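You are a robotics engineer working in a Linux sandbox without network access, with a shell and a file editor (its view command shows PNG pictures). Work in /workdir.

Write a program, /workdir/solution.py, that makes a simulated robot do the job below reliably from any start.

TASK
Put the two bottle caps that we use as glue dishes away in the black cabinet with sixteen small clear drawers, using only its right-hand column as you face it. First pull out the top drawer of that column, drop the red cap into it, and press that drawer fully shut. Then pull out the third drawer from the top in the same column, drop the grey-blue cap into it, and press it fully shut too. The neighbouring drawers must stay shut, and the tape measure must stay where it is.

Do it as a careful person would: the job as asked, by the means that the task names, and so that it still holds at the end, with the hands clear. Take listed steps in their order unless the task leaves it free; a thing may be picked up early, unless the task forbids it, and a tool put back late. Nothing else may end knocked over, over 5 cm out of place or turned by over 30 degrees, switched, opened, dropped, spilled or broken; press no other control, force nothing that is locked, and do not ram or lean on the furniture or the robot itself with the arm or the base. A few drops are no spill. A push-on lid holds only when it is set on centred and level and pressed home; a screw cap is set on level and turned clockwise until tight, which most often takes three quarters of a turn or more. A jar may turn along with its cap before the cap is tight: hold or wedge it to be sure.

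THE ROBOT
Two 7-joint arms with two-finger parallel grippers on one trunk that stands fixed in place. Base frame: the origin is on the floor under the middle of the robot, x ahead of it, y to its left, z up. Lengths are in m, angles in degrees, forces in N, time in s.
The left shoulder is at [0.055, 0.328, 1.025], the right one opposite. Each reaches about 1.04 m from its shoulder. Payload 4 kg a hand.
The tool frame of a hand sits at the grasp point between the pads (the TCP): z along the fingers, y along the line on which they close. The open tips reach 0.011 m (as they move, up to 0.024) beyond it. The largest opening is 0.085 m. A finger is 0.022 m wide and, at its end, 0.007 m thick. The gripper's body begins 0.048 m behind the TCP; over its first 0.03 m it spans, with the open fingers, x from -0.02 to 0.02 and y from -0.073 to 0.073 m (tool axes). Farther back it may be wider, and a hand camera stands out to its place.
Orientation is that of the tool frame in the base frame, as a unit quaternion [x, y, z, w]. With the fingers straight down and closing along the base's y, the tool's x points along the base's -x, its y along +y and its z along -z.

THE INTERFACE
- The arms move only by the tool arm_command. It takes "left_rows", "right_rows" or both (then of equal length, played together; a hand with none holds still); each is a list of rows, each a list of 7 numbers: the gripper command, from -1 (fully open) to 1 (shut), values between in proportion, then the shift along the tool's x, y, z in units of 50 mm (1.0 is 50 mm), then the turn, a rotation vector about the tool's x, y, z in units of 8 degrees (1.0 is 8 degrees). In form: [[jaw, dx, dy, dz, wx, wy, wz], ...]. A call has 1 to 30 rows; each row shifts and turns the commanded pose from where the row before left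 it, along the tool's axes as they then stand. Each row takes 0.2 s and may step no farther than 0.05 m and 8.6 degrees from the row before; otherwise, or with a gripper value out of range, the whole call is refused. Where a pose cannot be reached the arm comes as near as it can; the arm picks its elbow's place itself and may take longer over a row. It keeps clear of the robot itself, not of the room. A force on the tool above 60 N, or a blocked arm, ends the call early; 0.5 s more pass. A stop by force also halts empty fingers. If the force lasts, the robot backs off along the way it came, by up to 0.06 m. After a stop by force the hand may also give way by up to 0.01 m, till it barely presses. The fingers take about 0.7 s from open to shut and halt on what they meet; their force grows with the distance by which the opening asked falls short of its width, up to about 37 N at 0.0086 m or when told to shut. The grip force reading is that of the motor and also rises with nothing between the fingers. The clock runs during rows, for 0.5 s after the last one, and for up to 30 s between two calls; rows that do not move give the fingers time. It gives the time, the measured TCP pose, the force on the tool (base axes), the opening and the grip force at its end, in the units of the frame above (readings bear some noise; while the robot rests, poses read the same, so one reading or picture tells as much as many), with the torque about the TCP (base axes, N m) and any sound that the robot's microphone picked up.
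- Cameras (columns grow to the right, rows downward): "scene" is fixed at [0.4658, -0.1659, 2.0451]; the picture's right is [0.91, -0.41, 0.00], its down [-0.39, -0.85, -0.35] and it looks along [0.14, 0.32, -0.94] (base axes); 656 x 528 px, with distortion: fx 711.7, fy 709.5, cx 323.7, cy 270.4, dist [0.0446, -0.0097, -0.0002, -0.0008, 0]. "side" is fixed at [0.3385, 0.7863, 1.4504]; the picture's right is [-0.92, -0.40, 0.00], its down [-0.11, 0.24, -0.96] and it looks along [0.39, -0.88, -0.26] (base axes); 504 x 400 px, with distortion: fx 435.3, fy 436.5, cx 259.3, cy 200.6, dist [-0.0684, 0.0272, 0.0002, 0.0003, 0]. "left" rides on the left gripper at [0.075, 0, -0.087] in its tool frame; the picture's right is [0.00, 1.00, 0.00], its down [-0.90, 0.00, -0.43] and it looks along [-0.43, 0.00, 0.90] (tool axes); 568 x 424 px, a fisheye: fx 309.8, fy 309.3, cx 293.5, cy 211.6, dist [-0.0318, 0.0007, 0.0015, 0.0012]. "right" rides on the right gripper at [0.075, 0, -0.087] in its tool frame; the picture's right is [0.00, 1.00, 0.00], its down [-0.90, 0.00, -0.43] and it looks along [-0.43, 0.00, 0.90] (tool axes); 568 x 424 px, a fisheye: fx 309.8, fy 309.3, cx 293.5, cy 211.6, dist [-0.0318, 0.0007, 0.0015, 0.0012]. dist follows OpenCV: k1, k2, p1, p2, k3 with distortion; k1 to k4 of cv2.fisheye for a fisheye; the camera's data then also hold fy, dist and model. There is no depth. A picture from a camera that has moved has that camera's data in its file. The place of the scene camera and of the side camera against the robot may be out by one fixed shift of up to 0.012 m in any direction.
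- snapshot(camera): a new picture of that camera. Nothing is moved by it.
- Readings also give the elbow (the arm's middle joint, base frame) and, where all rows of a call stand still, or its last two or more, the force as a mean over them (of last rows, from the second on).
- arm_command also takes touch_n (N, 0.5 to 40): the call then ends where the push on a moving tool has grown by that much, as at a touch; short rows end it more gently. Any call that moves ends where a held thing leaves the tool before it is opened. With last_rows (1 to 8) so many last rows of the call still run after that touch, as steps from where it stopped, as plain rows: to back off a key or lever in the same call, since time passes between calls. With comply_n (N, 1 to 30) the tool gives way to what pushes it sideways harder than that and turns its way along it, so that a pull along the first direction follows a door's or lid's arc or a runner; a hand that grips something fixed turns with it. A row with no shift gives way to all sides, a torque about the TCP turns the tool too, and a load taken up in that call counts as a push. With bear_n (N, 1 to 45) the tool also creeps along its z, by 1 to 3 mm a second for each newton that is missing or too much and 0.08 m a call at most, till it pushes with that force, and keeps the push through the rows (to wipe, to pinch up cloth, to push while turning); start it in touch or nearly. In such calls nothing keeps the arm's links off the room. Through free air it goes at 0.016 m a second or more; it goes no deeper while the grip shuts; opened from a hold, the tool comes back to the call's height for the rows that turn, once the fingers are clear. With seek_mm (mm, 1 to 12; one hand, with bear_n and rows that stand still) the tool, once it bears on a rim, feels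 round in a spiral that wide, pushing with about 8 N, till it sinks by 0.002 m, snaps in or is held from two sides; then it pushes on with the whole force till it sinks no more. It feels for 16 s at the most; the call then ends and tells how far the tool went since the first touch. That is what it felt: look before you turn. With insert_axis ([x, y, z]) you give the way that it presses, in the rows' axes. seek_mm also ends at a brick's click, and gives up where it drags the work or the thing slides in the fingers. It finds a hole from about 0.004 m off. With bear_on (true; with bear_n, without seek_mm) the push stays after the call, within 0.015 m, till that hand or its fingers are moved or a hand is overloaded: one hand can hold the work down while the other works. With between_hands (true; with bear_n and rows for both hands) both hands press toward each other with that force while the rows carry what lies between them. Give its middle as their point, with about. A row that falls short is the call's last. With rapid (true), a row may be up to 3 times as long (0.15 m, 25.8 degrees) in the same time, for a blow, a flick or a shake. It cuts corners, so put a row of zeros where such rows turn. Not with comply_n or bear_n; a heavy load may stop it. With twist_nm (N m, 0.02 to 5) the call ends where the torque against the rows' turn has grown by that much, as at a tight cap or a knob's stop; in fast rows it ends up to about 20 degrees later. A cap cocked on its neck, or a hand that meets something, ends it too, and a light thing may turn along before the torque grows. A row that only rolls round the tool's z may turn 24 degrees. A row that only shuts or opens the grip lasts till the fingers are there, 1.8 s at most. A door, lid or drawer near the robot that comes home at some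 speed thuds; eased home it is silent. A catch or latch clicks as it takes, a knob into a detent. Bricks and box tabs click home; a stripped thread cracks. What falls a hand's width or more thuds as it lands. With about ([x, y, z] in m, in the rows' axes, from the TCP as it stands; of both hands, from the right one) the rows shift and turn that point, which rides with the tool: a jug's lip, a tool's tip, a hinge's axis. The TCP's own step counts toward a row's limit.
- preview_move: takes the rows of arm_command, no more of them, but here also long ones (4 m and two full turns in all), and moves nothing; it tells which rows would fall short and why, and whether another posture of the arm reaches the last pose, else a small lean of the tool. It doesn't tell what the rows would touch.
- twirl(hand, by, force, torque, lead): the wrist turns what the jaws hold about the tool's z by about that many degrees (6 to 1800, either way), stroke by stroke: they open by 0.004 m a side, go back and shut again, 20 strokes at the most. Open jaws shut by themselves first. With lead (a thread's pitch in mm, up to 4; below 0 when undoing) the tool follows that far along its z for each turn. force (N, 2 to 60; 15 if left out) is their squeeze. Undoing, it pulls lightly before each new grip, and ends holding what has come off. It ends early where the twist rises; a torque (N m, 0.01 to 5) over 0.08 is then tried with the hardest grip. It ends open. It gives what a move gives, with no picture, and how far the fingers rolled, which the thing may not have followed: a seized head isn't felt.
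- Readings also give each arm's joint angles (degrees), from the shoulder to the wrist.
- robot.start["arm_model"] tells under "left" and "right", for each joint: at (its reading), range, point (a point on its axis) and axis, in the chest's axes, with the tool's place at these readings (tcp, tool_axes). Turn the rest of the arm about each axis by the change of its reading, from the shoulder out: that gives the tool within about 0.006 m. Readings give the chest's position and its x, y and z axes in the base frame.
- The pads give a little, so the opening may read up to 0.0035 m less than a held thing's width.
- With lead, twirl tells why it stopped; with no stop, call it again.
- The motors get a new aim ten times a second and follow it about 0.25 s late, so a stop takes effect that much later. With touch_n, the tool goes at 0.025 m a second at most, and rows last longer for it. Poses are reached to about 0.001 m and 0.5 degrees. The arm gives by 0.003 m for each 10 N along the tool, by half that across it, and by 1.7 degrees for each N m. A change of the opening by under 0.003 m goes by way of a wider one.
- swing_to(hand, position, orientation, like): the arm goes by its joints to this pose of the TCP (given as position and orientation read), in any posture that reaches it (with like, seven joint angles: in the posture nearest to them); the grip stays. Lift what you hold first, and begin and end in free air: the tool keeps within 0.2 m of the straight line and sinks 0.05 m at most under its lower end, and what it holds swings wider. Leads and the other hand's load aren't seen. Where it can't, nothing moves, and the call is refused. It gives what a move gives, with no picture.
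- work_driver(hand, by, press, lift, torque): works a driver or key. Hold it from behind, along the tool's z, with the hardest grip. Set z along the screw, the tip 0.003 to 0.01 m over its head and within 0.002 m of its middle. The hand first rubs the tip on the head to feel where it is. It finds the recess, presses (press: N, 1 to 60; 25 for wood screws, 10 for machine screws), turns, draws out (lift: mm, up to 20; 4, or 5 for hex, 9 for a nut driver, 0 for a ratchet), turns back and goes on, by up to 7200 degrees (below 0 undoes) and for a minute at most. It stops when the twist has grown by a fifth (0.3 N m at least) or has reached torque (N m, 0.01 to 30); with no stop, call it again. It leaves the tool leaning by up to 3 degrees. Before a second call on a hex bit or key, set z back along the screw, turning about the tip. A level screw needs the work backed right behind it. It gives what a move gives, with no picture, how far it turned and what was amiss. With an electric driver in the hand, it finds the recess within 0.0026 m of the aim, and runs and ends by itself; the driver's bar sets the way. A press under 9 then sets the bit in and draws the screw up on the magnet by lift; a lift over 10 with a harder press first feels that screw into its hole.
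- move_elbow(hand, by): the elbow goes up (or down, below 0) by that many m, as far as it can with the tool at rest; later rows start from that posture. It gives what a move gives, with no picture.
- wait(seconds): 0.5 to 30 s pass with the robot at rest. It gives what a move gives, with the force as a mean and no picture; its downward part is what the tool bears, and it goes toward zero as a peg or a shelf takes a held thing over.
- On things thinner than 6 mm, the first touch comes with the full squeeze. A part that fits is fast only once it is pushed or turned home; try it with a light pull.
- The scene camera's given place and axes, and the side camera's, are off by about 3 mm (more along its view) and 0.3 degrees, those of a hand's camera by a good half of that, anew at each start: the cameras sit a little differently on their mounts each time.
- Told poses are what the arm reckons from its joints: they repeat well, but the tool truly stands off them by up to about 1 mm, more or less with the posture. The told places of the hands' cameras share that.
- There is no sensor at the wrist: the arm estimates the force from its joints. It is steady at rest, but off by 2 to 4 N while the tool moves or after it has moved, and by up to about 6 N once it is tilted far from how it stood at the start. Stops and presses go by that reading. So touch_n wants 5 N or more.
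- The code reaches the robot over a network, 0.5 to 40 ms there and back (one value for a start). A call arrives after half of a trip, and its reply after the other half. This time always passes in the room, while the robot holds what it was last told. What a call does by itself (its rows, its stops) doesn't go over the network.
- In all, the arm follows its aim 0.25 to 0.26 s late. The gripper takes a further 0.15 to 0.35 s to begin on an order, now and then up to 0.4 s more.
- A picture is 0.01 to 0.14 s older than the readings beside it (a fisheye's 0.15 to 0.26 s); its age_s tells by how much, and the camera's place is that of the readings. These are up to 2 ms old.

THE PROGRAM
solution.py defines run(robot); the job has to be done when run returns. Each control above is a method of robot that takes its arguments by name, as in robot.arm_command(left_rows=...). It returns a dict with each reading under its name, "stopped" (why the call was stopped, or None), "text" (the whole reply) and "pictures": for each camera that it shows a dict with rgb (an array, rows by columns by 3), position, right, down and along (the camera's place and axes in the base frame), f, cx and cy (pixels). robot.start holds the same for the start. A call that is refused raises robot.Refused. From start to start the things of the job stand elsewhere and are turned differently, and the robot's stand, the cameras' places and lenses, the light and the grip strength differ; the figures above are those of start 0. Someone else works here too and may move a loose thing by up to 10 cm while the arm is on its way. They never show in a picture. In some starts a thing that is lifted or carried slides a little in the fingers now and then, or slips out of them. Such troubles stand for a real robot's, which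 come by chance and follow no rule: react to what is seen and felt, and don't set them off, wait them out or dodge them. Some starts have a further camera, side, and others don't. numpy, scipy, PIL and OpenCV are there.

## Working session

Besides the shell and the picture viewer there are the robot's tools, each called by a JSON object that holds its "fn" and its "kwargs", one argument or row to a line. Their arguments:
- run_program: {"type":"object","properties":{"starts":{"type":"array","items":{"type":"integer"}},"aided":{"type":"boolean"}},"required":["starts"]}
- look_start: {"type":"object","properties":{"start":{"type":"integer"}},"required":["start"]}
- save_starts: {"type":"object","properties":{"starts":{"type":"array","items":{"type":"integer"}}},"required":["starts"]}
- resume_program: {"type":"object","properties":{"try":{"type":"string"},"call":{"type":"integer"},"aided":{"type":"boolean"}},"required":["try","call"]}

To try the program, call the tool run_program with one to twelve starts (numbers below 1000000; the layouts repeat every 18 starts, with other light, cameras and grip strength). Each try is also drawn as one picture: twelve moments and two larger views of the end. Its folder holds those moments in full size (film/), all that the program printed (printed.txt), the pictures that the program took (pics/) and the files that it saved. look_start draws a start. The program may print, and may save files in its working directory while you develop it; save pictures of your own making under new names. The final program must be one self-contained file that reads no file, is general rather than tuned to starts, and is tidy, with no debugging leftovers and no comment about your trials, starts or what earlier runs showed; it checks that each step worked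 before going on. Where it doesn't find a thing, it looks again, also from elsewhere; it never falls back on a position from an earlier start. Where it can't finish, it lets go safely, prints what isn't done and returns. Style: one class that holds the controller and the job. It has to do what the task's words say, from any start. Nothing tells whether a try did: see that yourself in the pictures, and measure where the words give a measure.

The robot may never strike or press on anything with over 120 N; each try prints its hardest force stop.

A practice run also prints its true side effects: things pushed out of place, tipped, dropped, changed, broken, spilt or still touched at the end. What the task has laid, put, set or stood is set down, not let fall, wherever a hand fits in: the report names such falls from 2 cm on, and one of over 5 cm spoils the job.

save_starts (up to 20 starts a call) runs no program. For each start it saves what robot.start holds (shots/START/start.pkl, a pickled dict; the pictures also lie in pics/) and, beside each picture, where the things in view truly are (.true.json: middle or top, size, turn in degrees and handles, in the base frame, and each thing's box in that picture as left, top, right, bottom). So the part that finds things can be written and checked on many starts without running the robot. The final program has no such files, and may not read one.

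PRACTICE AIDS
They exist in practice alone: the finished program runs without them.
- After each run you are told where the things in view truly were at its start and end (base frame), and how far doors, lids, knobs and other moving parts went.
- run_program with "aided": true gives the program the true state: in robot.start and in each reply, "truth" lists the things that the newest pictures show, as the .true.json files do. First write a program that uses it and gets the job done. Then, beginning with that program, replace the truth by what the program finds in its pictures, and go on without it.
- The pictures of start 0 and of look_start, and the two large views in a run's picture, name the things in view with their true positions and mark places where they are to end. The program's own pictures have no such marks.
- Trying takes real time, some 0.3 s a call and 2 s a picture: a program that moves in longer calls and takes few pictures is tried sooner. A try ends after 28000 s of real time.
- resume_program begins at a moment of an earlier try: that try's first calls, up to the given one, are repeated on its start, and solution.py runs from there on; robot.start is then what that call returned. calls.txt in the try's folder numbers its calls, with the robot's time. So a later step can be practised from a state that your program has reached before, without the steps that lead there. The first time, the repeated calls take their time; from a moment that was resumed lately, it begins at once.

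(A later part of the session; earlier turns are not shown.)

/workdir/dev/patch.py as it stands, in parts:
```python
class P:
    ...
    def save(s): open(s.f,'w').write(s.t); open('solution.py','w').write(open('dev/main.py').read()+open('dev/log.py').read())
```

View /workdir/pics/a.png

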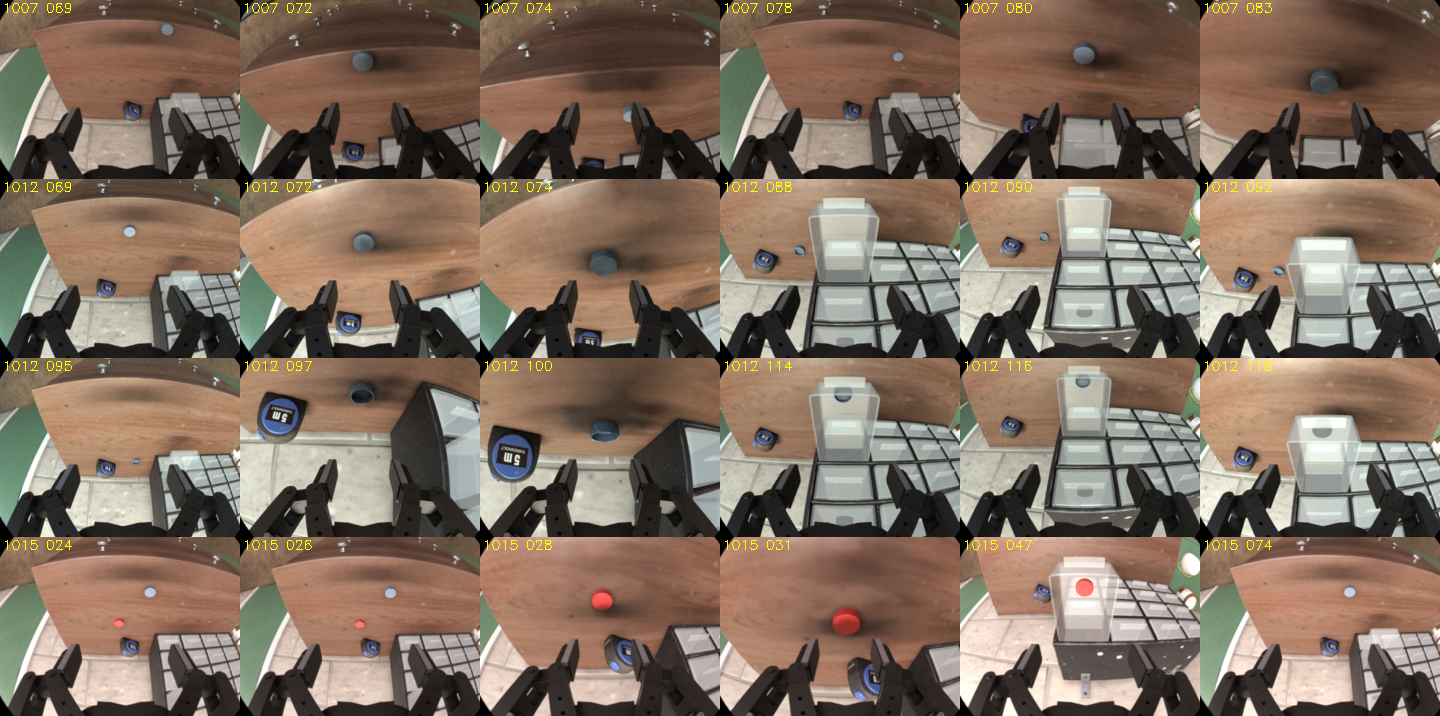

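```bash
cd /workdir && md5sum solution.py dev/main.py && wc -l solution.py && sed -n 1,420p solution.py
```

```text
7341afa95b60c24fd3b5397bd8dfccb7  solution.py
7341afa95b60c24fd3b5397bd8dfccb7  dev/main.py
845 solution.py
"""Put two bottle caps away in the right-hand column of the small-parts cabinet.

The left hand does the work, guided by its own camera and by touch; the right hand stands aside.

Places on and around the cabinet are given in the cabinet's frame: its origin is on the front of
the top right drawer, at the middle of the pull tab; x points into the cabinet, y to the left and
z up. The hand's attitude is a pitch (the fingers' lean ahead from straight down) and a yaw (the
way they lean, from the cabinet's x). Lengths are in m, angles in degrees, forces in N.
"""
import cv2
import numpy as np
from scipy.ndimage import binary_fill_holes, map_coordinates
from scipy.optimize import minimize
from scipy.spatial.transform import Rotation

# The job: each cap, and its drawer's row counted from the top.
JOB = (("red", 0), ("grey-blue", 2))
ROW_NAMES = ("top", "second", "third", "bottom")

# The cabinet and its drawers. A drawer's heights are from its tab; TABLE is the level of the top of
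# the chest on which the cabinet stands.
COLUMN_PITCH, ROW_PITCH = 0.097, 0.073
FRONT_HALF_WIDTH, FRONT_BOTTOM, RIM, DRAWER_FLOOR = 0.0445, -0.0365, 0.0265, -0.032
TAB_WIDTH, TAB_LENGTH = 0.0555, 0.022
CABINET_SIDE, CABINET_TOP, CABINET_DEPTH, TABLE = 0.055, 0.035, 0.16, -0.263
EDGE_SETBACK = 0.0028  # of the dark grid behind the drawers' fronts

# A drawer's whole travel, how far it is pulled, and the fingertips' distance before they touch it.
TRAVEL, PULL, STAND_OFF = 0.125, 0.119, 0.036

# The loose things, and the part of the chest's top on which they are looked for (x and y ranges).
CAP_RADIUS, CAP_HEIGHT = 0.0152, 0.012
TAPE_RADIUS, TAPE_HEIGHT = 0.042, 0.07
WORKTOP = ((-0.30, 0.17), (-0.46, 0.35))

# The hand: its openings and pitches for each use, and its shape with the fingers set for a cap,
# as boxes (lowest corner, highest corner) in the tool frame.
WIDE, ROUND_TAB, ROUND_CAP = 0.085, 0.072, 0.052
TAB_PITCH, TAB_PITCH_RANGE, CAP_PITCH = 45, (38, 55), 18
PAD_HALF_WIDTH = 0.011
HAND_BOXES = (
    ((-0.011, 0.026, -0.015), (0.011, 0.040, 0.016)),
    ((-0.011, 0.026, 0.016), (0.011, 0.034, 0.021)),
    ((-0.015, 0.026, -0.045), (0.015, 0.060, -0.016)),
    ((-0.020, 0.000, -0.085), (0.020, 0.071, -0.045)),
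    ((-0.040, 0.000, -0.150), (0.040, 0.040, -0.095)),
    ((-0.057, 0.000, -0.120), (-0.030, 0.020, -0.080)),
    ((0.063, 0.000, -0.114), (0.098, 0.015, -0.081)),
    ((0.035, 0.000, -0.172), (0.080, 0.045, -0.130)),
    ((-0.045, 0.000, -0.350), (0.045, 0.045, -0.150)),
)

# The left arm's joint angles from which the whole job is in reach: elbow up, wrist free to roll.
WORK_POSTURE = (-60.0, -10.0, -110.0, 95.0, 30.0, 60.0, 130.0)

# Where the hand looks from: for the cabinet (base frame), and over the chest's top (x and y in the
# cabinet's frame, height above the chest, then pitch and yaw).
FIRST_VIEW = (0.32, 0.22, 1.27)
LOOKOUTS = (
    ((-0.27, -0.17, 0.25), 22, 0),
    ((-0.25, -0.28, 0.20), 30, -15),
    ((-0.25, 0.05, 0.22), 25, 0),
    ((-0.24, -0.12, 0.12), 35, 25),
    ((-0.25, 0.22, 0.22), 25, 10),
)

TRIES = 6  # at finding, gripping and bringing a cap


class CapStower:
    """The controller and the job."""

    def __init__(self, robot):
        self.robot = robot
        self.state = robot.start
        self.opening = {"left": WIDE, "right": WIDE}
        self.origin = np.zeros(3)
        self.axes = np.eye(3)
        self.cabinet_found = False
        self.open_row = None
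        self.tab_pitch = TAB_PITCH
        self.caps = {}
        self.tape = None
        self.holding = False

        model = robot.start["arm_model"]["left"]
        shoulder, elbow, wrist = (np.array(model["point"][i]) for i in (1, 3, 5))
        self.shoulder = robot.start["chest position"] + shoulder @ np.array(robot.start["chest axes"])
        upper_arm, forearm = np.linalg.norm(elbow - shoulder), np.linalg.norm(wrist - elbow)
        self.arm_stretched = upper_arm + forearm
        self.arm_folded = abs(upper_arm + forearm * np.exp(1j * np.radians(model["range"][3][1])))
        self.hand_length = np.linalg.norm(model["tcp"] - wrist)
        self.hand_points = self.sample_hand()
        flat_or_on_edge = [(0, 0, 1)] + [(np.cos(a), np.sin(a), 0) for a in np.arange(12) * np.pi / 12]
        self.cap_shapes = [self.cylinder(CAP_RADIUS, CAP_HEIGHT, axis) for axis in flat_or_on_edge]

    # ------------------------------------------------------------------ the job

    def run(self):
        """Do the job; where a step fails for good, let go and tell what is left."""
        left_to_do = list(JOB)
        try:
            self.get_ready()
            self.find_cabinet()
            while left_to_do:
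                self.put_away(*left_to_do[0])
                left_to_do.pop(0)
            self.withdraw()
            print("Done: both caps are in their drawers, and the drawers are shut.")
        except (RuntimeError, self.robot.Refused) as trouble:
            print(f"Stopped: {trouble}.")
            self.give_up()
            for colour, row in left_to_do:
                print(f"Not done: the {colour} cap is not shut away in the {ROW_NAMES[row]} drawer.")
            if self.open_row is not None:
                print(f"Not done: the {ROW_NAMES[self.open_row]} drawer is not shut.")

    def put_away(self, colour, row):
        """Open the drawer, bring the cap until it is seen inside, and shut the drawer."""
        self.open_drawer(row)
        for _ in range(TRIES):
            picked = self.pick_up(colour)
            inside = self.deliver(colour, row) if picked else self.seen_in_drawer(colour, row)
            if inside:
                print(f"The {colour} cap lies in the {ROW_NAMES[row]} drawer.")
                self.shut_drawer(row)
                return
            if not picked:
                self.bring_into_the_open(colour, row)
        raise RuntimeError(f"the {colour} cap would not go into its drawer")

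    def get_ready(self):
        """Stand the right hand aside and give the left wrist room to turn to the right."""
        self.move((0.25, -0.58, 1.22), self.attitude(0, -40), hand="right")
        self.move((FIRST_VIEW[0], self.pose()[0][1], FIRST_VIEW[2]), self.attitude(30))
        like = np.array(WORK_POSTURE)
        if self.state["left_joint angles"][0] > 0:
            like[:3] = like[0] + 180, -like[1], like[2] + 180
        facing = self.attitude(TAB_PITCH)
        try:
            self.state = self.robot.swing_to(
                hand="left", position=list(FIRST_VIEW), like=like.tolist(),
                orientation=Rotation.from_matrix(facing).as_quat().tolist())
        except self.robot.Refused:
            print("The arm cannot swing to the working posture; it goes on as it stands.")
        self.go(FIRST_VIEW, facing)

    def withdraw(self):
        """Leave the hand open, well clear of the cabinet and the chest."""
        self.opening["left"] = WIDE
        self.travel((-0.24, -0.03, 0.03), self.attitude(TAB_PITCH))

    def give_up(self):
        """Put down what is held, shut what is open and withdraw, each as far as it still goes."""
        steps = [self.let_go]
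        if self.open_row is not None:
            steps.append(lambda: self.shut_drawer(self.open_row))
        if self.cabinet_found:
            steps.append(self.withdraw)
        for step in steps:
            try:
                step()
            except (RuntimeError, self.robot.Refused) as trouble:
                print(f"While letting go: {trouble}.")

    def let_go(self):
        """Set a held cap down on the chest, or else just open the fingers and back away."""
        if self.holding and self.grips():
            self.set_down()
        else:
            self.set_fingers(max(self.opening["left"], self.state["left_width"] + 0.008))
            position, attitude = self.pose()
            self.move(position - 0.05 * attitude[:, 2], attitude, touch_n=10)

    # ------------------------------------------------------------------ the drawers

    def find_cabinet(self):
        """Find the cabinet from afar, measure it from close by and make its frame the one in use."""
        for shift, yaw in (((0, 0, 0), 0), ((0, -0.15, 0), 0), ((-0.04, 0.10, 0), 15), ((0, -0.10, 0), -25)):
            self.go(np.add(FIRST_VIEW, shift), self.attitude(TAB_PITCH, yaw))
            picture = self.look()
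            place, match = self.fit_cabinet(picture, self.search_cabinet(picture))
            if match > 0.5:
                break
        else:
            raise RuntimeError("the cabinet is not to be seen")
        self.use_frame(place)
        self.cabinet_found = True
        self.measure_cabinet()

    def measure_cabinet(self):
        """Correct the cabinet's frame by a picture from close by."""
        for back in (0.13, 0.16, 0.10):
            self.travel((-back, 0, 0), self.attitude(TAB_PITCH))
            yaw = np.degrees(np.arctan2(self.axes[1, 0], self.axes[0, 0]))
            place, match = self.fit_cabinet(self.look(), np.append(self.origin, yaw))
            if match > 0.5:
                self.use_frame(place)
                return
        raise RuntimeError("the cabinet's drawers cannot be made out from close by")

    def at_front(self, row, out=0.0):
        """The TCP's place with a fingertip each side of the tab, that far before the shut drawer's front."""
        return np.array([-self.fingertip_reach(ROUND_TAB, self.tab_pitch) - out, 0, 0.007 - row * ROW_PITCH])

    def open_drawer(self, row):
        """Pull the drawer out by its tab; where that fails, look again and try a little to one side."""
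        stroke = [self.at_front(row), self.at_front(row, TRAVEL + STAND_OFF)]
        self.tab_pitch = np.clip(self.pitch_to_reach(stroke, TAB_PITCH, spare=0.012), *TAB_PITCH_RANGE)
        for aside in (0, 0.006, -0.006, 0):
            self.shift_frame((0, aside, 0))
            if self.pinch_tab(row) and self.pull_out(row):
                return
            if self.open_row is not None:
                self.shut_drawer(row)
            self.measure_cabinet()
        raise RuntimeError(f"the {ROW_NAMES[row]} drawer would not come out")

    def pinch_tab(self, row):
        """Feel where the drawer's front is and close on the tab's two ends. True if the tab is held."""
        facing = self.attitude(self.tab_pitch)
        self.opening["left"] = ROUND_TAB
        self.travel(self.at_front(row, STAND_OFF), facing)
        if self.press(self.at_front(row), (1, 0, 0), 7):
            self.shift_frame((self.pose()[0][0] - self.at_front(row)[0], 0, 0))
            self.go(self.at_front(row, 0.0055), facing)
            self.set_fingers(TAB_WIDTH - 0.009)
            if self.pinches_tab():
                return True
            self.set_fingers(ROUND_TAB)
        self.go(self.at_front(row, STAND_OFF), facing)
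        return False

    def pull_out(self, row):
        """Draw the pinched tab along the drawer's runner and let it go. True if the drawer came out."""
        facing = self.attitude(self.tab_pitch)
        self.open_row = row
        start = self.pose()[0]
        self.move(start - (0.012, 0, 0), facing, step=0.004, comply_n=4)
        self.shift_frame((0, self.pose()[0][1], 0))
        self.move((start[0] - PULL, 0, start[2]), facing, step=0.012, comply_n=4)
        pulled = start[0] - self.pose()[0][0]
        came_out = self.pinches_tab() and pulled > PULL - 0.008
        self.set_fingers(ROUND_TAB)
        self.go(self.at_front(row, TRAVEL + STAND_OFF), facing)
        if came_out:
            print(f"The {ROW_NAMES[row]} drawer is out by {pulled * 1000:.0f} mm.")
        return came_out

    def shut_drawer(self, row):
        """Push on the front, a fingertip each side of the tab, till it stands where it was felt shut."""
        facing = self.attitude(self.tab_pitch)
        self.opening["left"] = ROUND_TAB
        self.travel(self.at_front(row, TRAVEL + STAND_OFF), facing)
        for force in (10, 15, 20):
            pressed = self.press(self.at_front(row), (1, 0, 0), force)
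            gap = self.at_front(row)[0] - self.pose()[0][0]
            self.go(self.at_front(row, gap + STAND_OFF), facing, step=0.015)
            if pressed and gap < 0.0015:
                self.open_row = None
                print(f"The {ROW_NAMES[row]} drawer is shut.")
                return
        raise RuntimeError(f"the {ROW_NAMES[row]} drawer would not shut")

    # ------------------------------------------------------------------ the caps

    def pick_up(self, colour):
        """Find the cap and take it. False if it is hidden or has no room for the hand around it."""
        if self.tape is None:
            self.search_tape()
        for _ in range(TRIES):
            if not self.search_cap(colour):
                return False
            grasp = self.line_up(colour)
            if grasp is None and colour in self.caps:
                return False
            if grasp is not None and self.grasp_cap(*grasp):
                return True
        raise RuntimeError(f"the {colour} cap cannot be gripped")

    def views(self):
        """Pictures of the chest's top, from one place after another."""
        self.opening["left"] = WIDE
        for place, pitch, yaw in LOOKOUTS:
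            self.travel_leaning(np.add(place, (0, 0, TABLE)), pitch, yaw)
            yield self.look()
        yield self.look("scene")

    def search_cap(self, colour):
        """Look round till the cap is seen. True if it is."""
        return any(self.note_things(picture, colour) for picture in self.views())

    def search_tape(self):
        """Look round till the tape measure is seen, so that the hand can keep clear of it."""
        for picture in self.views():
            self.tape = self.find_tape(picture)
            if self.tape is not None:
                return

    def line_up(self, colour):
        """Come over the cap, nearer and nearer, following it where it has been moved.

        Gives the grasp and the way to it; None if there is no room or the cap has gone from sight.
        """
        for _ in range(TRIES):
            cap = self.caps[colour]
            grasp = self.plan_grasp(colour)
            if grasp is None:
                return None
            position, attitude, way = grasp
            self.opening["left"] = ROUND_CAP
            for distance in (0.09, 0.035):
                if distance > 0.05:
                    self.travel(position - distance * way, attitude)
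                else:
                    self.move(position - distance * way, attitude, step=0.01, touch_n=8)
                if not self.note_things(self.look(), colour):
                    self.move(position - 0.09 * way, attitude)
                    return None
                shift = self.caps[colour] - cap
                if np.linalg.norm(shift) > 0.01:
                    self.move(position - 0.09 * way, attitude)
                    break
                position, cap = position + shift, self.caps[colour]
            else:
                return position, attitude, way
        raise RuntimeError(f"the {colour} cap does not keep still")

    def grasp_cap(self, position, attitude, way):
        """Go down till the fingertips touch the chest, close them just above it and lift."""
        self.move(position - 0.009 * way, attitude, step=0.005, touch_n=7)
        if self.press(position, (0, 0, -1), 6):
            rise = self.pose()[0][2] - position[2]
            self.move(position + (0, 0, rise + 0.0045), attitude)
            self.set_fingers(0.0)
            self.holding = self.grips()
            if self.holding:
                self.shift_frame((0, 0, rise))
            else:
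                self.set_fingers(ROUND_CAP)
        self.move(position - 0.09 * way, attitude, step=0.02)
        self.holding = self.holding and self.grips()
        return self.holding

    def deliver(self, colour, row):
        """Carry the cap over the drawer and let it go there.

        True if it is seen inside, or has left the fingers over the drawer and is seen nowhere else.
        """
        rim = RIM - row * ROW_PITCH
        middle = np.array([-0.078, 0, rim])
        above = middle + (0, 0, 0.045)
        self.travel_leaning(above - (0.055, 0.125, 0), CAP_PITCH, -5)
        if self.grips():
            self.travel_leaning(above, CAP_PITCH)
        came_over = self.grips()
        if came_over:
            self.lower_and_release(middle)
        self.holding = False
        self.caps.pop(colour, None)
        self.opening["left"] = WIDE
        return self.seen_in_drawer(colour, row) or (came_over and not self.search_cap(colour))

    def lower_and_release(self, middle):
        """Sink till the knuckles are at the drawer's rim, open a little and come up again.

        Where the hand meets something well above that, the cap is put back on the chest.
        """
        attitude = self.leaning(middle, CAP_PITCH, spare=0.012)
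        lean = np.arccos(-attitude[2, 2])
        deepest = middle - (0, 0, 0.0205 * np.cos(lean) - 0.013 * np.sin(lean))
        self.move(deepest + (0, 0, 0.02), attitude, step=0.008, touch_n=7)
        if self.grips() and not self.move(deepest, attitude, step=0.002, touch_n=6):
            self.move(self.pose()[0] + (0, 0, 0.0015), attitude)
        if self.grips() and self.pose()[0][2] < deepest[2] + 0.015:
            self.holding = False
            self.set_fingers(self.state["left_width"] + 0.008)
        above = middle + (0, 0, 0.045)
        self.go(above, self.leaning(above, CAP_PITCH), step=0.015)
        if self.grips():
            self.set_down()

    def seen_in_drawer(self, colour, row):
        """Look down into the open drawer for the cap, from other places too if need be."""
        level = -row * ROW_PITCH
        inside = ((-TRAVEL, 0.02), (-FRONT_HALF_WIDTH, FRONT_HALF_WIDTH))
        for x, height in ((-0.078, 0.09), (-0.07, 0.15), (-0.12, 0.05)):
            self.travel_leaning((x, 0, level + RIM + height), CAP_PITCH)
            if self.find_cap(self.look(), colour, level + DRAWER_FLOOR, inside, least=0.75) is not None:
                return True
        return False

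    def bring_into_the_open(self, colour, row):
        """The open drawer hides the cap or is in the hand's way: shut it while the cap is moved."""
        self.shut_drawer(row)
        if not self.pick_up(colour):
            state = "has no room for the hand around it" if colour in self.caps else "is nowhere to be seen"
            raise RuntimeError(f"the {colour} cap {state}")
        self.set_down()
        self.open_drawer(row)

    def set_down(self):
        """Put the held cap on a free part of the chest's top."""
        taken = list(self.caps.values()) + ([] if self.tape is None else [self.tape])
        spots = [np.array([x, y, TABLE]) for x in (-0.20, -0.15) for y in (-0.16, -0.21, -0.26)]
        spot = max(spots, key=lambda s: min([0.11] + [np.linalg.norm((s - t)[:2]) for t in taken]))
        attitude = self.leaning(spot + (0, 0, 0.12), CAP_PITCH)
        self.travel(spot + (0, 0, 0.12), attitude)
        self.move(spot + (0, 0, 0.05), attitude, step=0.02)
        self.move(spot + (0, 0, 0.018), attitude, step=0.003, touch_n=6)
        self.move(self.pose()[0] + (0, 0, 0.001), attitude)
        self.set_fingers(ROUND_CAP)
        self.holding = False
        self.move(spot + (0, 0, 0.12), attitude)

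    # ------------------------------------------------------------------ planning

    def plan_grasp(self, colour):
        """Choose the hand's pose on the cap and its way in: (position, attitude, way) or None."""
        cap = self.caps[colour]
```

```bash
cd /workdir && sed -n '421,$p' solution.py | head -c 29000
```

```text
        others = [place for name, place in self.caps.items() if name != colour]
        to_cap = cap - self.from_base(self.shoulder)
        heading = np.degrees(np.arctan2(to_cap[1], to_cap[0]))
        best, best_score = None, -np.inf
        for yaw in np.arange(heading + 15, heading + 116, 10):
            for pitch in (CAP_PITCH, 24, 30, 36, 42, 47):
                attitude = self.attitude(pitch, yaw)
                tip = np.array([0.005, 0, self.tip_length(ROUND_CAP)])
                position = cap - attitude @ tip
                position[2] = TABLE + self.fingertip_reach(ROUND_CAP, 90 - pitch)
                for slant in (0.0, 1.0):
                    way = attitude[:, 2] * (slant, slant, 1)
                    way /= -way[2]
                    path = [position - distance * way for distance in (0, 0.02, 0.05, 0.09)]
                    if min(self.reach_left(point, attitude) for point in path) < 0.02:
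                        continue
                    room = min(self.clearance(point, attitude, others) for point in path)
                    score = min(room, 0.022) - 1e-4 * pitch - 4e-5 * abs(yaw - heading - 40) - 5e-4 * slant
                    if room > 0.001 and score > best_score:
                        best, best_score = (position, attitude, way), score
        return best

    def clearance(self, position, attitude, caps=()):
        """The least distance from the hand to the cabinet, the wall, the tape measure and those caps."""
        points = position + self.hand_points @ attitude.T
        far_side = 3 * COLUMN_PITCH + CABINET_SIDE
        boxes = [((0, -CABINET_SIDE, TABLE), (CABINET_DEPTH, far_side, CABINET_TOP)),
                 ((-TAB_LENGTH, -TAB_WIDTH / 2, -3 * ROW_PITCH - 0.002), (0, far_side, 0.002)),
                 ((CABINET_DEPTH, -2, -2), (2, 2, 2))]
        if self.open_row is not None:
            level = -self.open_row * ROW_PITCH
            boxes += [((-PULL, -FRONT_HALF_WIDTH, level + FRONT_BOTTOM), (0, FRONT_HALF_WIDTH, level + RIM)),
                      ((-PULL - TAB_LENGTH, -TAB_WIDTH / 2, level - 0.002), (0, TAB_WIDTH / 2, level + 0.002))]
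        gaps = [np.maximum(np.subtract(low, points), points - high) for low, high in boxes]
        cylinders = [(cap, CAP_RADIUS, CAP_HEIGHT) for cap in caps]
        if self.tape is not None:
            cylinders.append((self.tape, TAPE_RADIUS, TAPE_HEIGHT))
        for middle, radius, height in cylinders:
            aside = np.linalg.norm(points[:, :2] - middle[:2], axis=1) - radius
            gaps.append(np.column_stack([aside, points[:, 2] - TABLE - height]))
        return min(np.linalg.norm(np.maximum(gap, 0), axis=1).min() for gap in gaps)

    def path_clearance(self, poses):
        """The least clearance along straight moves through those poses."""
        room = np.inf
        for (start, first), (end, last) in zip(poses, poses[1:]):
            turn = Rotation.from_matrix(first.T @ last).as_rotvec()
            count = int(np.linalg.norm(end - start) / 0.012 + np.linalg.norm(turn) / 0.1) + 2
            for part in np.linspace(0, 1, count):
                attitude = first @ Rotation.from_rotvec(part * turn).as_matrix()
                room = min(room, self.clearance(start + part * (end - start), attitude))
        return room

    def reach_left(self, position, attitude):
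        """How far the wrist is from being too far from the shoulder, or too near to it."""
        wrist = position - self.hand_length * attitude[:, 2]
        distance = np.linalg.norm(wrist - self.from_base(self.shoulder))
        return min(self.arm_stretched - distance, distance - self.arm_folded)

    def pitch_to_reach(self, places, pitch, yaw=0.0, spare=0.025):
        """That pitch, or the nearest to it that leaves so much reach to spare at all those places."""
        best, most = pitch, -np.inf
        for trial in sorted(range(66), key=lambda other: abs(other - pitch)):
            left = min(self.reach_left(place, self.attitude(trial, yaw)) for place in places)
            if left > spare:
                return trial
            if left > most:
                best, most = trial, left
        return best

    def leaning(self, position, pitch, yaw=0.0, spare=0.025):
        """The attitude with that pitch, or with what it takes to reach the place."""
        return self.attitude(self.pitch_to_reach([position], pitch, yaw, spare), yaw)

    @staticmethod
    def attitude(pitch, yaw=0.0):
        """The tool's axes for that pitch and yaw; the fingers close level, the camera is behind."""
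        return Rotation.from_euler("ZY", (yaw, 180 - pitch), degrees=True).as_matrix()

    @staticmethod
    def tip_length(opening):
        """How far the fingertips stand beyond the TCP at that opening."""
        return float(np.interp(opening, (0.0, 0.031, 0.055, 0.067, WIDE), (0.024, 0.0238, 0.021, 0.019, 0.011)))

    def fingertip_reach(self, opening, lean):
        """How far the fingertips' corner stands before the TCP, toward a face they lean from by that angle."""
        lean = np.radians(lean)
        return self.tip_length(opening) * np.sin(lean) + PAD_HALF_WIDTH * np.cos(lean)

    @staticmethod
    def sample_hand():
        """Points all over the hand's surface, in the tool frame."""
        points = []
        for low, high in HAND_BOXES:
            spacing = 0.008 if high[2] > -0.05 else 0.016
            lines = [np.linspace(a, b, int((b - a) / spacing) + 2) for a, b in zip(low, high)]
            grid = np.stack(np.meshgrid(*lines), -1).reshape(-1, 3)
            points.append(grid[((grid == low) | (grid == high)).any(axis=1)])
        points = np.vstack(points)
        return np.vstack([points, points * (1, -1, 1)])

    # ------------------------------------------------------------------ moving

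    def use_frame(self, place):
        """Give all places from now on in the frame of a cabinet at that (x, y, z, yaw)."""
        self.origin = np.array(place[:3])
        self.axes = Rotation.from_euler("z", place[3], degrees=True).as_matrix()

    def shift_frame(self, shift):
        """Correct the cabinet's frame by what the hand has felt."""
        self.origin = self.origin + self.axes @ shift

    def from_base(self, point):
        return (np.asarray(point) - self.origin) @ self.axes

    def pose(self, hand="left"):
        """The measured position and attitude of a hand, in the frame in use."""
        attitude = Rotation.from_quat(self.state[hand + "_orientation"]).as_matrix()
        return self.from_base(self.state[hand + "_position"]), self.axes.T @ attitude

    def jaw(self, hand="left"):
        return float(np.clip(1 - 2 * self.opening[hand] / WIDE, -1, 1))

    def grips(self):
        """Whether the shut fingers have something between them."""
        return self.opening["left"] == 0 and 0.007 < self.state["left_width"] < 0.04

    def pinches_tab(self):
        return abs(self.state["left_width"] - TAB_WIDTH) < 0.005

    def set_fingers(self, opening):
        self.opening["left"] = opening
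        self.state = self.robot.arm_command(left_rows=[[self.jaw(), 0, 0, 0, 0, 0, 0]] * 2)

    def move(self, position, attitude, step=0.03, hand="left", **options):
        """Move straight to a pose. True if the hand got there unhindered."""
        start, first = self.pose(hand)
        shift = np.asarray(position) - start
        turn = Rotation.from_matrix(first.T @ attitude).as_rotvec()
        count = int(max(np.linalg.norm(shift) / step, np.degrees(np.linalg.norm(turn)) / 6)) + 1
        rows = []
        for index in range(count):
            axes = first @ Rotation.from_rotvec(turn * index / count).as_matrix()
            row = np.concatenate([shift @ axes / 0.05, np.degrees(turn) / 8]) / count
            rows.append([self.jaw(hand)] + row.tolist())
        for index in range(0, count, 30):
            self.state = self.robot.arm_command(**{hand + "_rows": rows[index:index + 30]}, **options)
            if self.state["stopped"]:
                self.notice_slip()
                return False
        return self.stands_at(position, attitude, hand)

    def stands_at(self, position, attitude, hand="left"):
        reached, last = self.pose(hand)
        askew = Rotation.from_matrix(last.T @ attitude).magnitude()
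        return np.linalg.norm(reached - position) < 0.005 and askew < np.radians(3)

    def notice_slip(self):
        """Where the cap has slipped out, stop squeezing."""
        if self.holding and not self.grips():
            print("The cap has slipped out of the fingers.")
            self.holding = False
            self.set_fingers(2 * CAP_RADIUS)

    def go(self, position, attitude, step=0.03):
        """A move through free air, which has to arrive; after a stop it goes on gently."""
        self.move(position, attitude, step)
        for _ in range(2):
            if not self.stands_at(position, attitude):
                self.move(position, attitude, 0.01, touch_n=10)
        if not self.stands_at(position, attitude):
            raise RuntimeError(f"the hand did not get to its place ({self.state['stopped'] or 'out of reach'})")

    def travel(self, position, attitude):
        """Go to a pose by the first way that leaves room: straight, or round by the chest's front."""
        start, goal = self.pose(), (np.asarray(position, float), attitude)
        (x0, y0, z0), (x1, y1, z1) = start[0], goal[0]
        top = max(z0, z1, TABLE + 0.12)
        out = min(x0, x1, -TRAVEL - TAB_LENGTH - 0.04)
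        detours = ([], [(x1, y1, top)], [(x0, y0, top)], [(x0, y0, top), (x1, y1, top)],
                   [(out, y0, z0), (out, y1, z1)], [(out, y0, top), (out, y1, top)],
                   [(out - 0.05, y0, top), (out - 0.05, y1, top)])
        pitch = np.degrees(np.arccos(-max(start[1][2, 2], attitude[2, 2])))
        ways = [[(np.array(via), self.leaning(np.array(via), pitch)) for via in vias] + [goal] for vias in detours]
        enough = min(0.018, self.clearance(*start), self.clearance(*goal)) - 0.001
        way = max(ways, key=lambda poses: min(enough, self.path_clearance([start] + poses)))
        for pose in way:
            self.go(*pose)

    def travel_leaning(self, position, pitch, yaw=0.0):
        position = np.asarray(position, float)
        self.travel(position, self.leaning(position, pitch, yaw))

    def press(self, aim, direction, force):
        """Feel along a direction for a surface expected at aim. True if it is felt, and not far too soon."""
        attitude, direction, early = self.pose()[1], np.asarray(direction, float), 0.009
        for end, step in ((-early, 0.005), (0.02, 0.002), (0.02, 0.002)):
            if (aim - self.pose()[0]) @ direction > 0.002 - end:
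                self.move(aim + end * direction, attitude, step=step, touch_n=force)
                if self.state["stopped"] and (aim - self.pose()[0]) @ direction < early:
                    return True
        return False

    # ------------------------------------------------------------------ seeing

    def look(self, camera="left"):
        return self.robot.snapshot(camera=camera)["pictures"][camera]

    @staticmethod
    def project(picture, points):
        """The pixels at which base-frame points show."""
        offset = points - np.asarray(picture["position"])
        x, y, z = (offset @ np.asarray(picture[axis]) for axis in ("right", "down", "along"))
        k = picture.get("dist", np.zeros(5))
        if picture.get("model") == "fisheye":
            radius = np.hypot(x, y) + 1e-12
            angle = np.arctan2(radius, z)
            scale = angle * np.polyval([k[3], k[2], k[1], k[0], 1], angle ** 2) / radius
            u, v = x * scale, y * scale
        else:
            x, y = x / z, y / z
            r2 = x * x + y * y
            scale = np.polyval([k[4], k[1], k[0], 1], r2)
            u = x * scale + 2 * k[2] * x * y + k[3] * (r2 + 2 * x * x)
            v = y * scale + 2 * k[3] * x * y + k[2] * (r2 + 2 * y * y)
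        return np.stack([picture["f"] * u + picture["cx"], picture.get("fy", picture["f"]) * v + picture["cy"]], -1)

    def locate(self, picture, pixel, height):
        """The point at that height which shows at a pixel, in the frame in use; None if there is none."""
        lens = np.array([[picture["f"], 0, picture["cx"]],
                         [0, picture.get("fy", picture["f"]), picture["cy"]], [0, 0, 1]])
        undistort = cv2.fisheye.undistortPoints if picture.get("model") == "fisheye" else cv2.undistortPoints
        x, y = undistort(np.array([[pixel]], float), lens, np.array(picture.get("dist", np.zeros(5)), float))[0, 0]
        ray = np.array([x, y, 1]) @ np.array([picture[axis] for axis in ("right", "down", "along")]) @ self.axes
        eye = self.from_base(picture["position"])
        return eye + ray * (height - eye[2]) / ray[2] if ray[2] < -0.1 else None

    @staticmethod
    def brightness(picture):
        grey = cv2.GaussianBlur(picture["rgb"].astype(np.float32).mean(axis=2), (0, 0), 0.7)
        return np.log(grey + 20)

    def search_cabinet(self, picture):
        """Match the dark grid round sixteen pale fronts over all distances and yaws: (x, y, z, yaw)."""
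        cell = 0.004
        across = np.arange(-CABINET_SIDE, 3 * COLUMN_PITCH + CABINET_SIDE, cell / 4)
        up = np.arange(TABLE, CABINET_TOP, cell / 4)
        in_column = (np.abs(across[:, None] - np.arange(4) * COLUMN_PITCH) < FRONT_HALF_WIDTH).any(axis=1)
        from_tab = up[:, None] + np.arange(4) * ROW_PITCH
        in_row = ((from_tab > FRONT_BOTTOM) & (from_tab < RIM)).any(axis=1)
        pattern = cv2.resize(np.outer(in_row, in_column).astype(np.float32), None, fx=0.25, fy=0.25,
                             interpolation=cv2.INTER_AREA)
        pattern = cv2.GaussianBlur(pattern, (0, 0), 0.8)
        shade = self.brightness(picture)
        ys, zs = np.meshgrid(np.arange(-0.55, 0.55, cell), np.arange(0.72, 1.34, cell))
        eye = np.array(picture["position"]) * (1, 1, 0)
        best, best_match = None, -1
        for yaw in np.arange(-20, 21, 5.0):
            ahead, left, _ = Rotation.from_euler("z", yaw, degrees=True).as_matrix().T
            plane = ys[..., None] * left + zs[..., None] * (0, 0, 1)
            for distance in np.geomspace(0.22, 0.85, 70):
                points = eye + distance * ahead + plane
                flat = cv2.remap(shade, self.project(picture, points).astype(np.float32), None,
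                                 cv2.INTER_LINEAR, borderValue=float(shade.mean()))
                flat -= cv2.blur(flat, (9, 9))
                matches = cv2.matchTemplate(flat, pattern, cv2.TM_CCOEFF_NORMED)
                _, match, _, (column, line) = cv2.minMaxLoc(matches)
                if match > best_match:
                    corner = points[line, column] + (CABINET_SIDE - cell / 2) * left - (0, 0, TABLE + cell / 2)
                    best, best_match = np.append(corner, yaw), match
        return best

    def fit_cabinet(self, picture, place):
        """Settle the drawer fronts' edges on the picture's. Gives the place, and the share that fits."""
        edges, inward = [], []
        for column in range(4):
            for row in range(4):
                y, z = column * COLUMN_PITCH, -row * ROW_PITCH
                for part in np.linspace(-0.75, 0.75, 8):
                    height = z + (RIM + FRONT_BOTTOM + part * (RIM - FRONT_BOTTOM)) / 2
                    edges += [(0, y - FRONT_HALF_WIDTH, height), (0, y + FRONT_HALF_WIDTH, height),
                              (0, y + part * FRONT_HALF_WIDTH, z + FRONT_BOTTOM),
                              (0, y + part * FRONT_HALF_WIDTH, z + RIM)]
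                    inward += [(0, 1, 0), (0, -1, 0), (0, 0, 1), (0, 0, -1)]
        edges, inward = np.array(edges) + (EDGE_SETBACK, 0, 0), np.array(inward)
        shade = self.brightness(picture)
        units = np.array([0.001, 0.001, 0.001, 0.2])

        def contrast(trial, span):
            axes = Rotation.from_euler("z", trial[3], degrees=True).as_matrix()
            points = trial[:3] + np.stack([edges + span * inward, edges - span * inward]) @ axes.T
            pixels = self.project(picture, points)
            pale, dark = map_coordinates(shade, [pixels[..., 1], pixels[..., 0]], order=1, cval=np.nan)
            return pale - dark

        for span, size in ((0.004, 6), (0.002, 2)):
            result = minimize(lambda v: -np.nansum(np.tanh(contrast(place + v * units, span))), np.zeros(4),
                              method="Nelder-Mead", options={"initial_simplex": size * np.eye(5, 4), "xatol": 0.03})
            place = place + result.x * units
        steps = contrast(place, 0.003)
        return place, np.sum(steps > 0.2) / max(np.isfinite(steps).sum(), len(steps) / 2)

    def note_things(self, picture, colour):
        """Take the places of the caps and the tape measure from a picture. True if that cap shows."""
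        for name, _ in JOB:
            place = self.find_cap(picture, name, TABLE, WORKTOP)
            if place is not None:
                self.caps[name] = place
            elif name == colour:
                self.caps.pop(name, None)
        tape = self.find_tape(picture)
        if tape is not None:
            self.tape = tape
        return colour in self.caps

    @staticmethod
    def tints(picture):
        """The shares of red, green and blue in each pixel, and its brightness."""
        rgb = cv2.GaussianBlur(picture["rgb"].astype(np.float32), (0, 0), 0.8) + 10
        total = rgb.sum(axis=2)
        return rgb[..., 0] / total, rgb[..., 1] / total, rgb[..., 2] / total, total / 3

    @staticmethod
    def cylinder(radius, length, axis=(0, 0, 1)):
        """Points on the two rims of a cylinder about its middle."""
        angles = np.linspace(0, 2 * np.pi, 24, endpoint=False)
        rims = [(radius * np.cos(a), radius * np.sin(a), end * length / 2) for a in angles for end in (-1, 1)]
        return Rotation.align_vectors([axis], [(0, 0, 1)])[0].apply(rims)

    def blobs(self, picture, mask, level, region, shapes):
        """Blobs of a mask that show whole and could be one of the shapes, resting on that level in the region.

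        Yields how well the outlines agree (the first shape is favoured), the shape's middle, the blob
        and a ring round the blob.
        """
        count, labels, stats, centroids = cv2.connectedComponentsWithStats(mask.astype(np.uint8))
        for label in np.flatnonzero(stats[1:, cv2.CC_STAT_AREA] > 80) + 1:
            left, top, width, height, area = stats[label]
            if min(left, top, mask.shape[1] - left - width, mask.shape[0] - top - height) == 0:
                continue
            blob, agreement, place = labels == label, 0.5, None
            for shape in shapes:
                middle = self.locate(picture, centroids[label], level - shape[:, 2].min())
                if middle is None or not all(low < value < high for value, (low, high) in zip(middle, region)):
                    break
                pixels = self.project(picture, self.origin + (middle + shape) @ self.axes.T)
                outline = cv2.convexHull(pixels.astype(np.float32))
                if not 0.25 < area / cv2.contourArea(outline) < 2:
                    break
                model = cv2.fillConvexPoly(np.zeros(mask.shape, np.uint8), np.int32(outline * 16), 1, shift=4) > 0
                overlap = np.count_nonzero(blob & model) / np.count_nonzero(blob | model)
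                if shape is not shapes[0]:
                    overlap -= 0.05
                if overlap > agreement:
                    agreement, place = overlap, middle
            if place is not None:
                apart = cv2.distanceTransform((~blob).astype(np.uint8), cv2.DIST_L2, 3)
                yield agreement, place, blob, (apart > 2.5) & (apart < 6)

    def find_cap(self, picture, colour, level, region, least=0.85):
        """The middle of that cap if it rests on that level in the region, else None.

        Its outline has to agree that well at least; a poorer match will do where it was seen last.
        """
        found = []
        for agreement, middle in self.cap_candidates(picture, colour, level, region):
            expected = colour in self.caps and np.linalg.norm(middle - self.caps[colour]) < 0.025
            if agreement > (0.65 if expected else least) and not self.behind_tape(picture, middle):
                found.append((agreement, middle))
        return self.best_of(found)

    def behind_tape(self, picture, point):
        """Whether the line of sight to a point meets the tape measure, whose button looks like a cap."""
        if self.tape is None:
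            return False
        eye = self.from_base(picture["position"])
        sight = point - eye
        nearest = eye + sight * np.clip((self.tape - eye) @ sight / (sight @ sight), 0, 1)
        return np.linalg.norm(nearest - self.tape) < TAPE_RADIUS

    @staticmethod
    def best_of(found):
        """The place that agrees best among those (agreement, place), or None."""
        return max(found, key=lambda candidate: candidate[0])[1] if found else None

    def cap_candidates(self, picture, colour, level, region):
        """Blobs of that cap's colour, cut out at many thresholds: how cap-like each is, and its middle.

        The red cap is told from the wood by its hue, which lasts where the picture is too bright.
        """
        red, green, blue, light = self.tints(picture)
        if colour == "red":
            tint, cuts, least_step = red - 3 * green + 2 * blue, np.geomspace(0.02, 0.5, 18) - 0.04, 0.03
        else:
            tint, cuts, least_step = blue - red, np.arange(-0.21, 0.11, 0.015), 0.06
        for cut in cuts:
            for agreement, middle, blob, ring in self.blobs(picture, tint > cut, level, region, self.cap_shapes):
                r, g, b = (np.median(share[blob]) for share in (red, green, blue))
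                if colour == "red":
                    coloured = r - g > 0.05 and abs(g - b) < 0.7 * (r - g)
                else:
                    coloured = b - r > -0.08 and r - g < 0.04 and np.percentile(tint[blob], 90) < 0.15
                stands_out = np.median(tint[blob]) - np.median(tint[ring]) > least_step
                if coloured and stands_out and np.median(light[blob]) > 30:
                    yield agreement, middle

    def find_tape(self, picture):
        """The middle of the tape measure, a dark upright disc with blue parts, if it shows whole."""
        red, _, blue, light = self.tints(picture)
        bluish = blue - red > 0.12
        shapes = [self.cylinder(0.031, 0.030, (np.cos(a), np.sin(a), 0)) for a in np.arange(6) * np.pi / 6]
        found = []
        for darkness in (0.45, 0.55, 0.7, 0.85, 1.05):
            body = bluish | ((light < darkness * np.median(light)) & (red - blue < 0.13))
            body = cv2.morphologyEx(body.astype(np.uint8), cv2.MORPH_CLOSE, np.ones((3, 3)))
            body = binary_fill_holes(body)
            for agreement, middle, blob, ring in self.blobs(picture, body, TABLE, WORKTOP, shapes):
                dark = np.median(light[blob]) < np.median(light[ring])
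                if agreement > 0.62 and dark and np.mean(bluish[blob]) > 0.05:
                    found.append((agreement, middle))
        return self.best_of(found)


def run(robot):
    CapStower(robot).run()
```

```bash
cd /workdir && ls runs | tail -25 && cat runs/014_start1012/printed.txt && sed -n 100,150p runs/014_start1012/calls.txt | cut -c1-160 && cat dev/log.py && python3 -c "
from PIL import Image
ims=[Image.open(f'runs/014_start1012/pics/{n}_left.png').convert('RGB') for n in (114,116,118)]
W=sum(i.width for i in ims); o=Image.new('RGB',(W,ims[0].height))
x=0
for i in ims: o.paste(i,(x,0)); x+=i.width
o.save('/tmp/v1012.png')"
```

```text
010_start108
010_start121
010_start132
011_start108
011_start121
012_start101
012_start110
013_start1000
013_start1001
013_start1002
013_start1003
013_start1004
013_start1005
013_start1006
013_start1007
013_start1008
014_start1009
014_start1010
014_start1011
014_start1012
014_start1013
014_start1014
014_start1015
014_start1016
014_start1017
The top drawer is out by 119 mm.
The red cap lies in the top drawer.
The top drawer is shut.
The third drawer is out by 118 mm.
The cap has slipped out of the fingers.
The cap has slipped out of the fingers.
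The grey-blue cap lies in the third drawer.
The third drawer is shut.
Done: both caps are in their drawers, and the drawers are shut.
100 148.1 s snapshot
101 151.3 s arm_command
102 151.3 s snapshot
103 153.6 s arm_command
104 153.6 s snapshot
105 156.8 s arm_command
106 156.9 s snapshot
107 157.1 s snapshot
108 160.7 s arm_command
109 168.0 s arm_command
110 168.7 s arm_command
111 171.3 s arm_command
112 172.4 s arm_command
113 175.0 s arm_command


class Logged(CapStower):
    def __init__(self, robot):
        super().__init__(robot); self.f = open('log.txt', 'w'); self.n = 0
    def say(self, *a):
        np.set_printoptions(precision=4, suppress=True, linewidth=250)
        print(f"{self.state['clock']:6.1f}", *a, file=self.f, flush=True)
    def move(self, position, attitude, step=0.03, hand='left', **o):
        ok = super().move(position, attitude, step, hand, **o); s = self.state; p, R = self.pose(hand)
        self.say('  mv', np.array(position, float), 'p%.0f y%.0f' % (np.degrees(np.arccos(-attitude[2, 2])), np.degrees(np.arctan2(-attitude[0, 1], attitude[1, 1]))), o or '',
                 'err', np.round((p - position) * 1000, 1), 'F', s[hand + '_wrist_force'], 'w', s[hand + '_width'], 'q', np.round(s[hand + '_joint angles']).astype(int), 'elb', np.round(s[hand + '_elbow'], 2),
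                 '' if ok else 'NOK ' + str(s['stopped'])[:90], [x for x in s['text'].split('\n') if 'heard' in x] or '')
        return ok
    def look(self, camera='left'):
        p = super().look(camera); self.n += 1; self.say('look', self.n, camera)
        import pickle, inspect
        who = inspect.stack()[1].function
        pickle.dump(dict(pic=dict(p), origin=self.origin, axes=self.axes, open_row=self.open_row), open(f'{self.n:02d}_{who}.pkl', 'wb'))
        return p


def _wrap(name):
    def f(self, *a, **k):
        r = getattr(CapStower, name)(self, *a, **k)
        extra = {'note_things': lambda: ({n: self.origin + self.axes @ c for n, c in self.caps.items()}, 'tape', None if self.tape is None else self.origin + self.axes @ self.tape),
                 'set_fingers': lambda: (self.state['left_width'], self.state['left_grip_force']),
                 'grasp_cap': lambda: ('origin', self.origin),
                 'get_ready': lambda: self.state['left_joint angles'],
                 'open_drawer': lambda: ('origin', self.origin),
                 'plan_grasp': lambda: r and ('room', self.clearance(r[0], r[1], [c for n, c in self.caps.items() if n != a[0]]), 'way', r[2])}.get(name, lambda: '')()
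        self.say(name, [x for x in a if isinstance(x, (str, int, float))], '->', (r is not None) if name in ('plan_grasp', 'line_up') else r, extra)
        return r
    setattr(Logged, name, f)


for _n in 'get_ready search_cabinet fit_cabinet note_things plan_grasp line_up grasp_cap set_fingers open_drawer pinch_tab pull_out shut_drawer lower_and_release seen_in_drawer deliver set_down bring_into_the_open press'.split():
    _wrap(_n)


def run(robot):
    Logged(robot).run()
```

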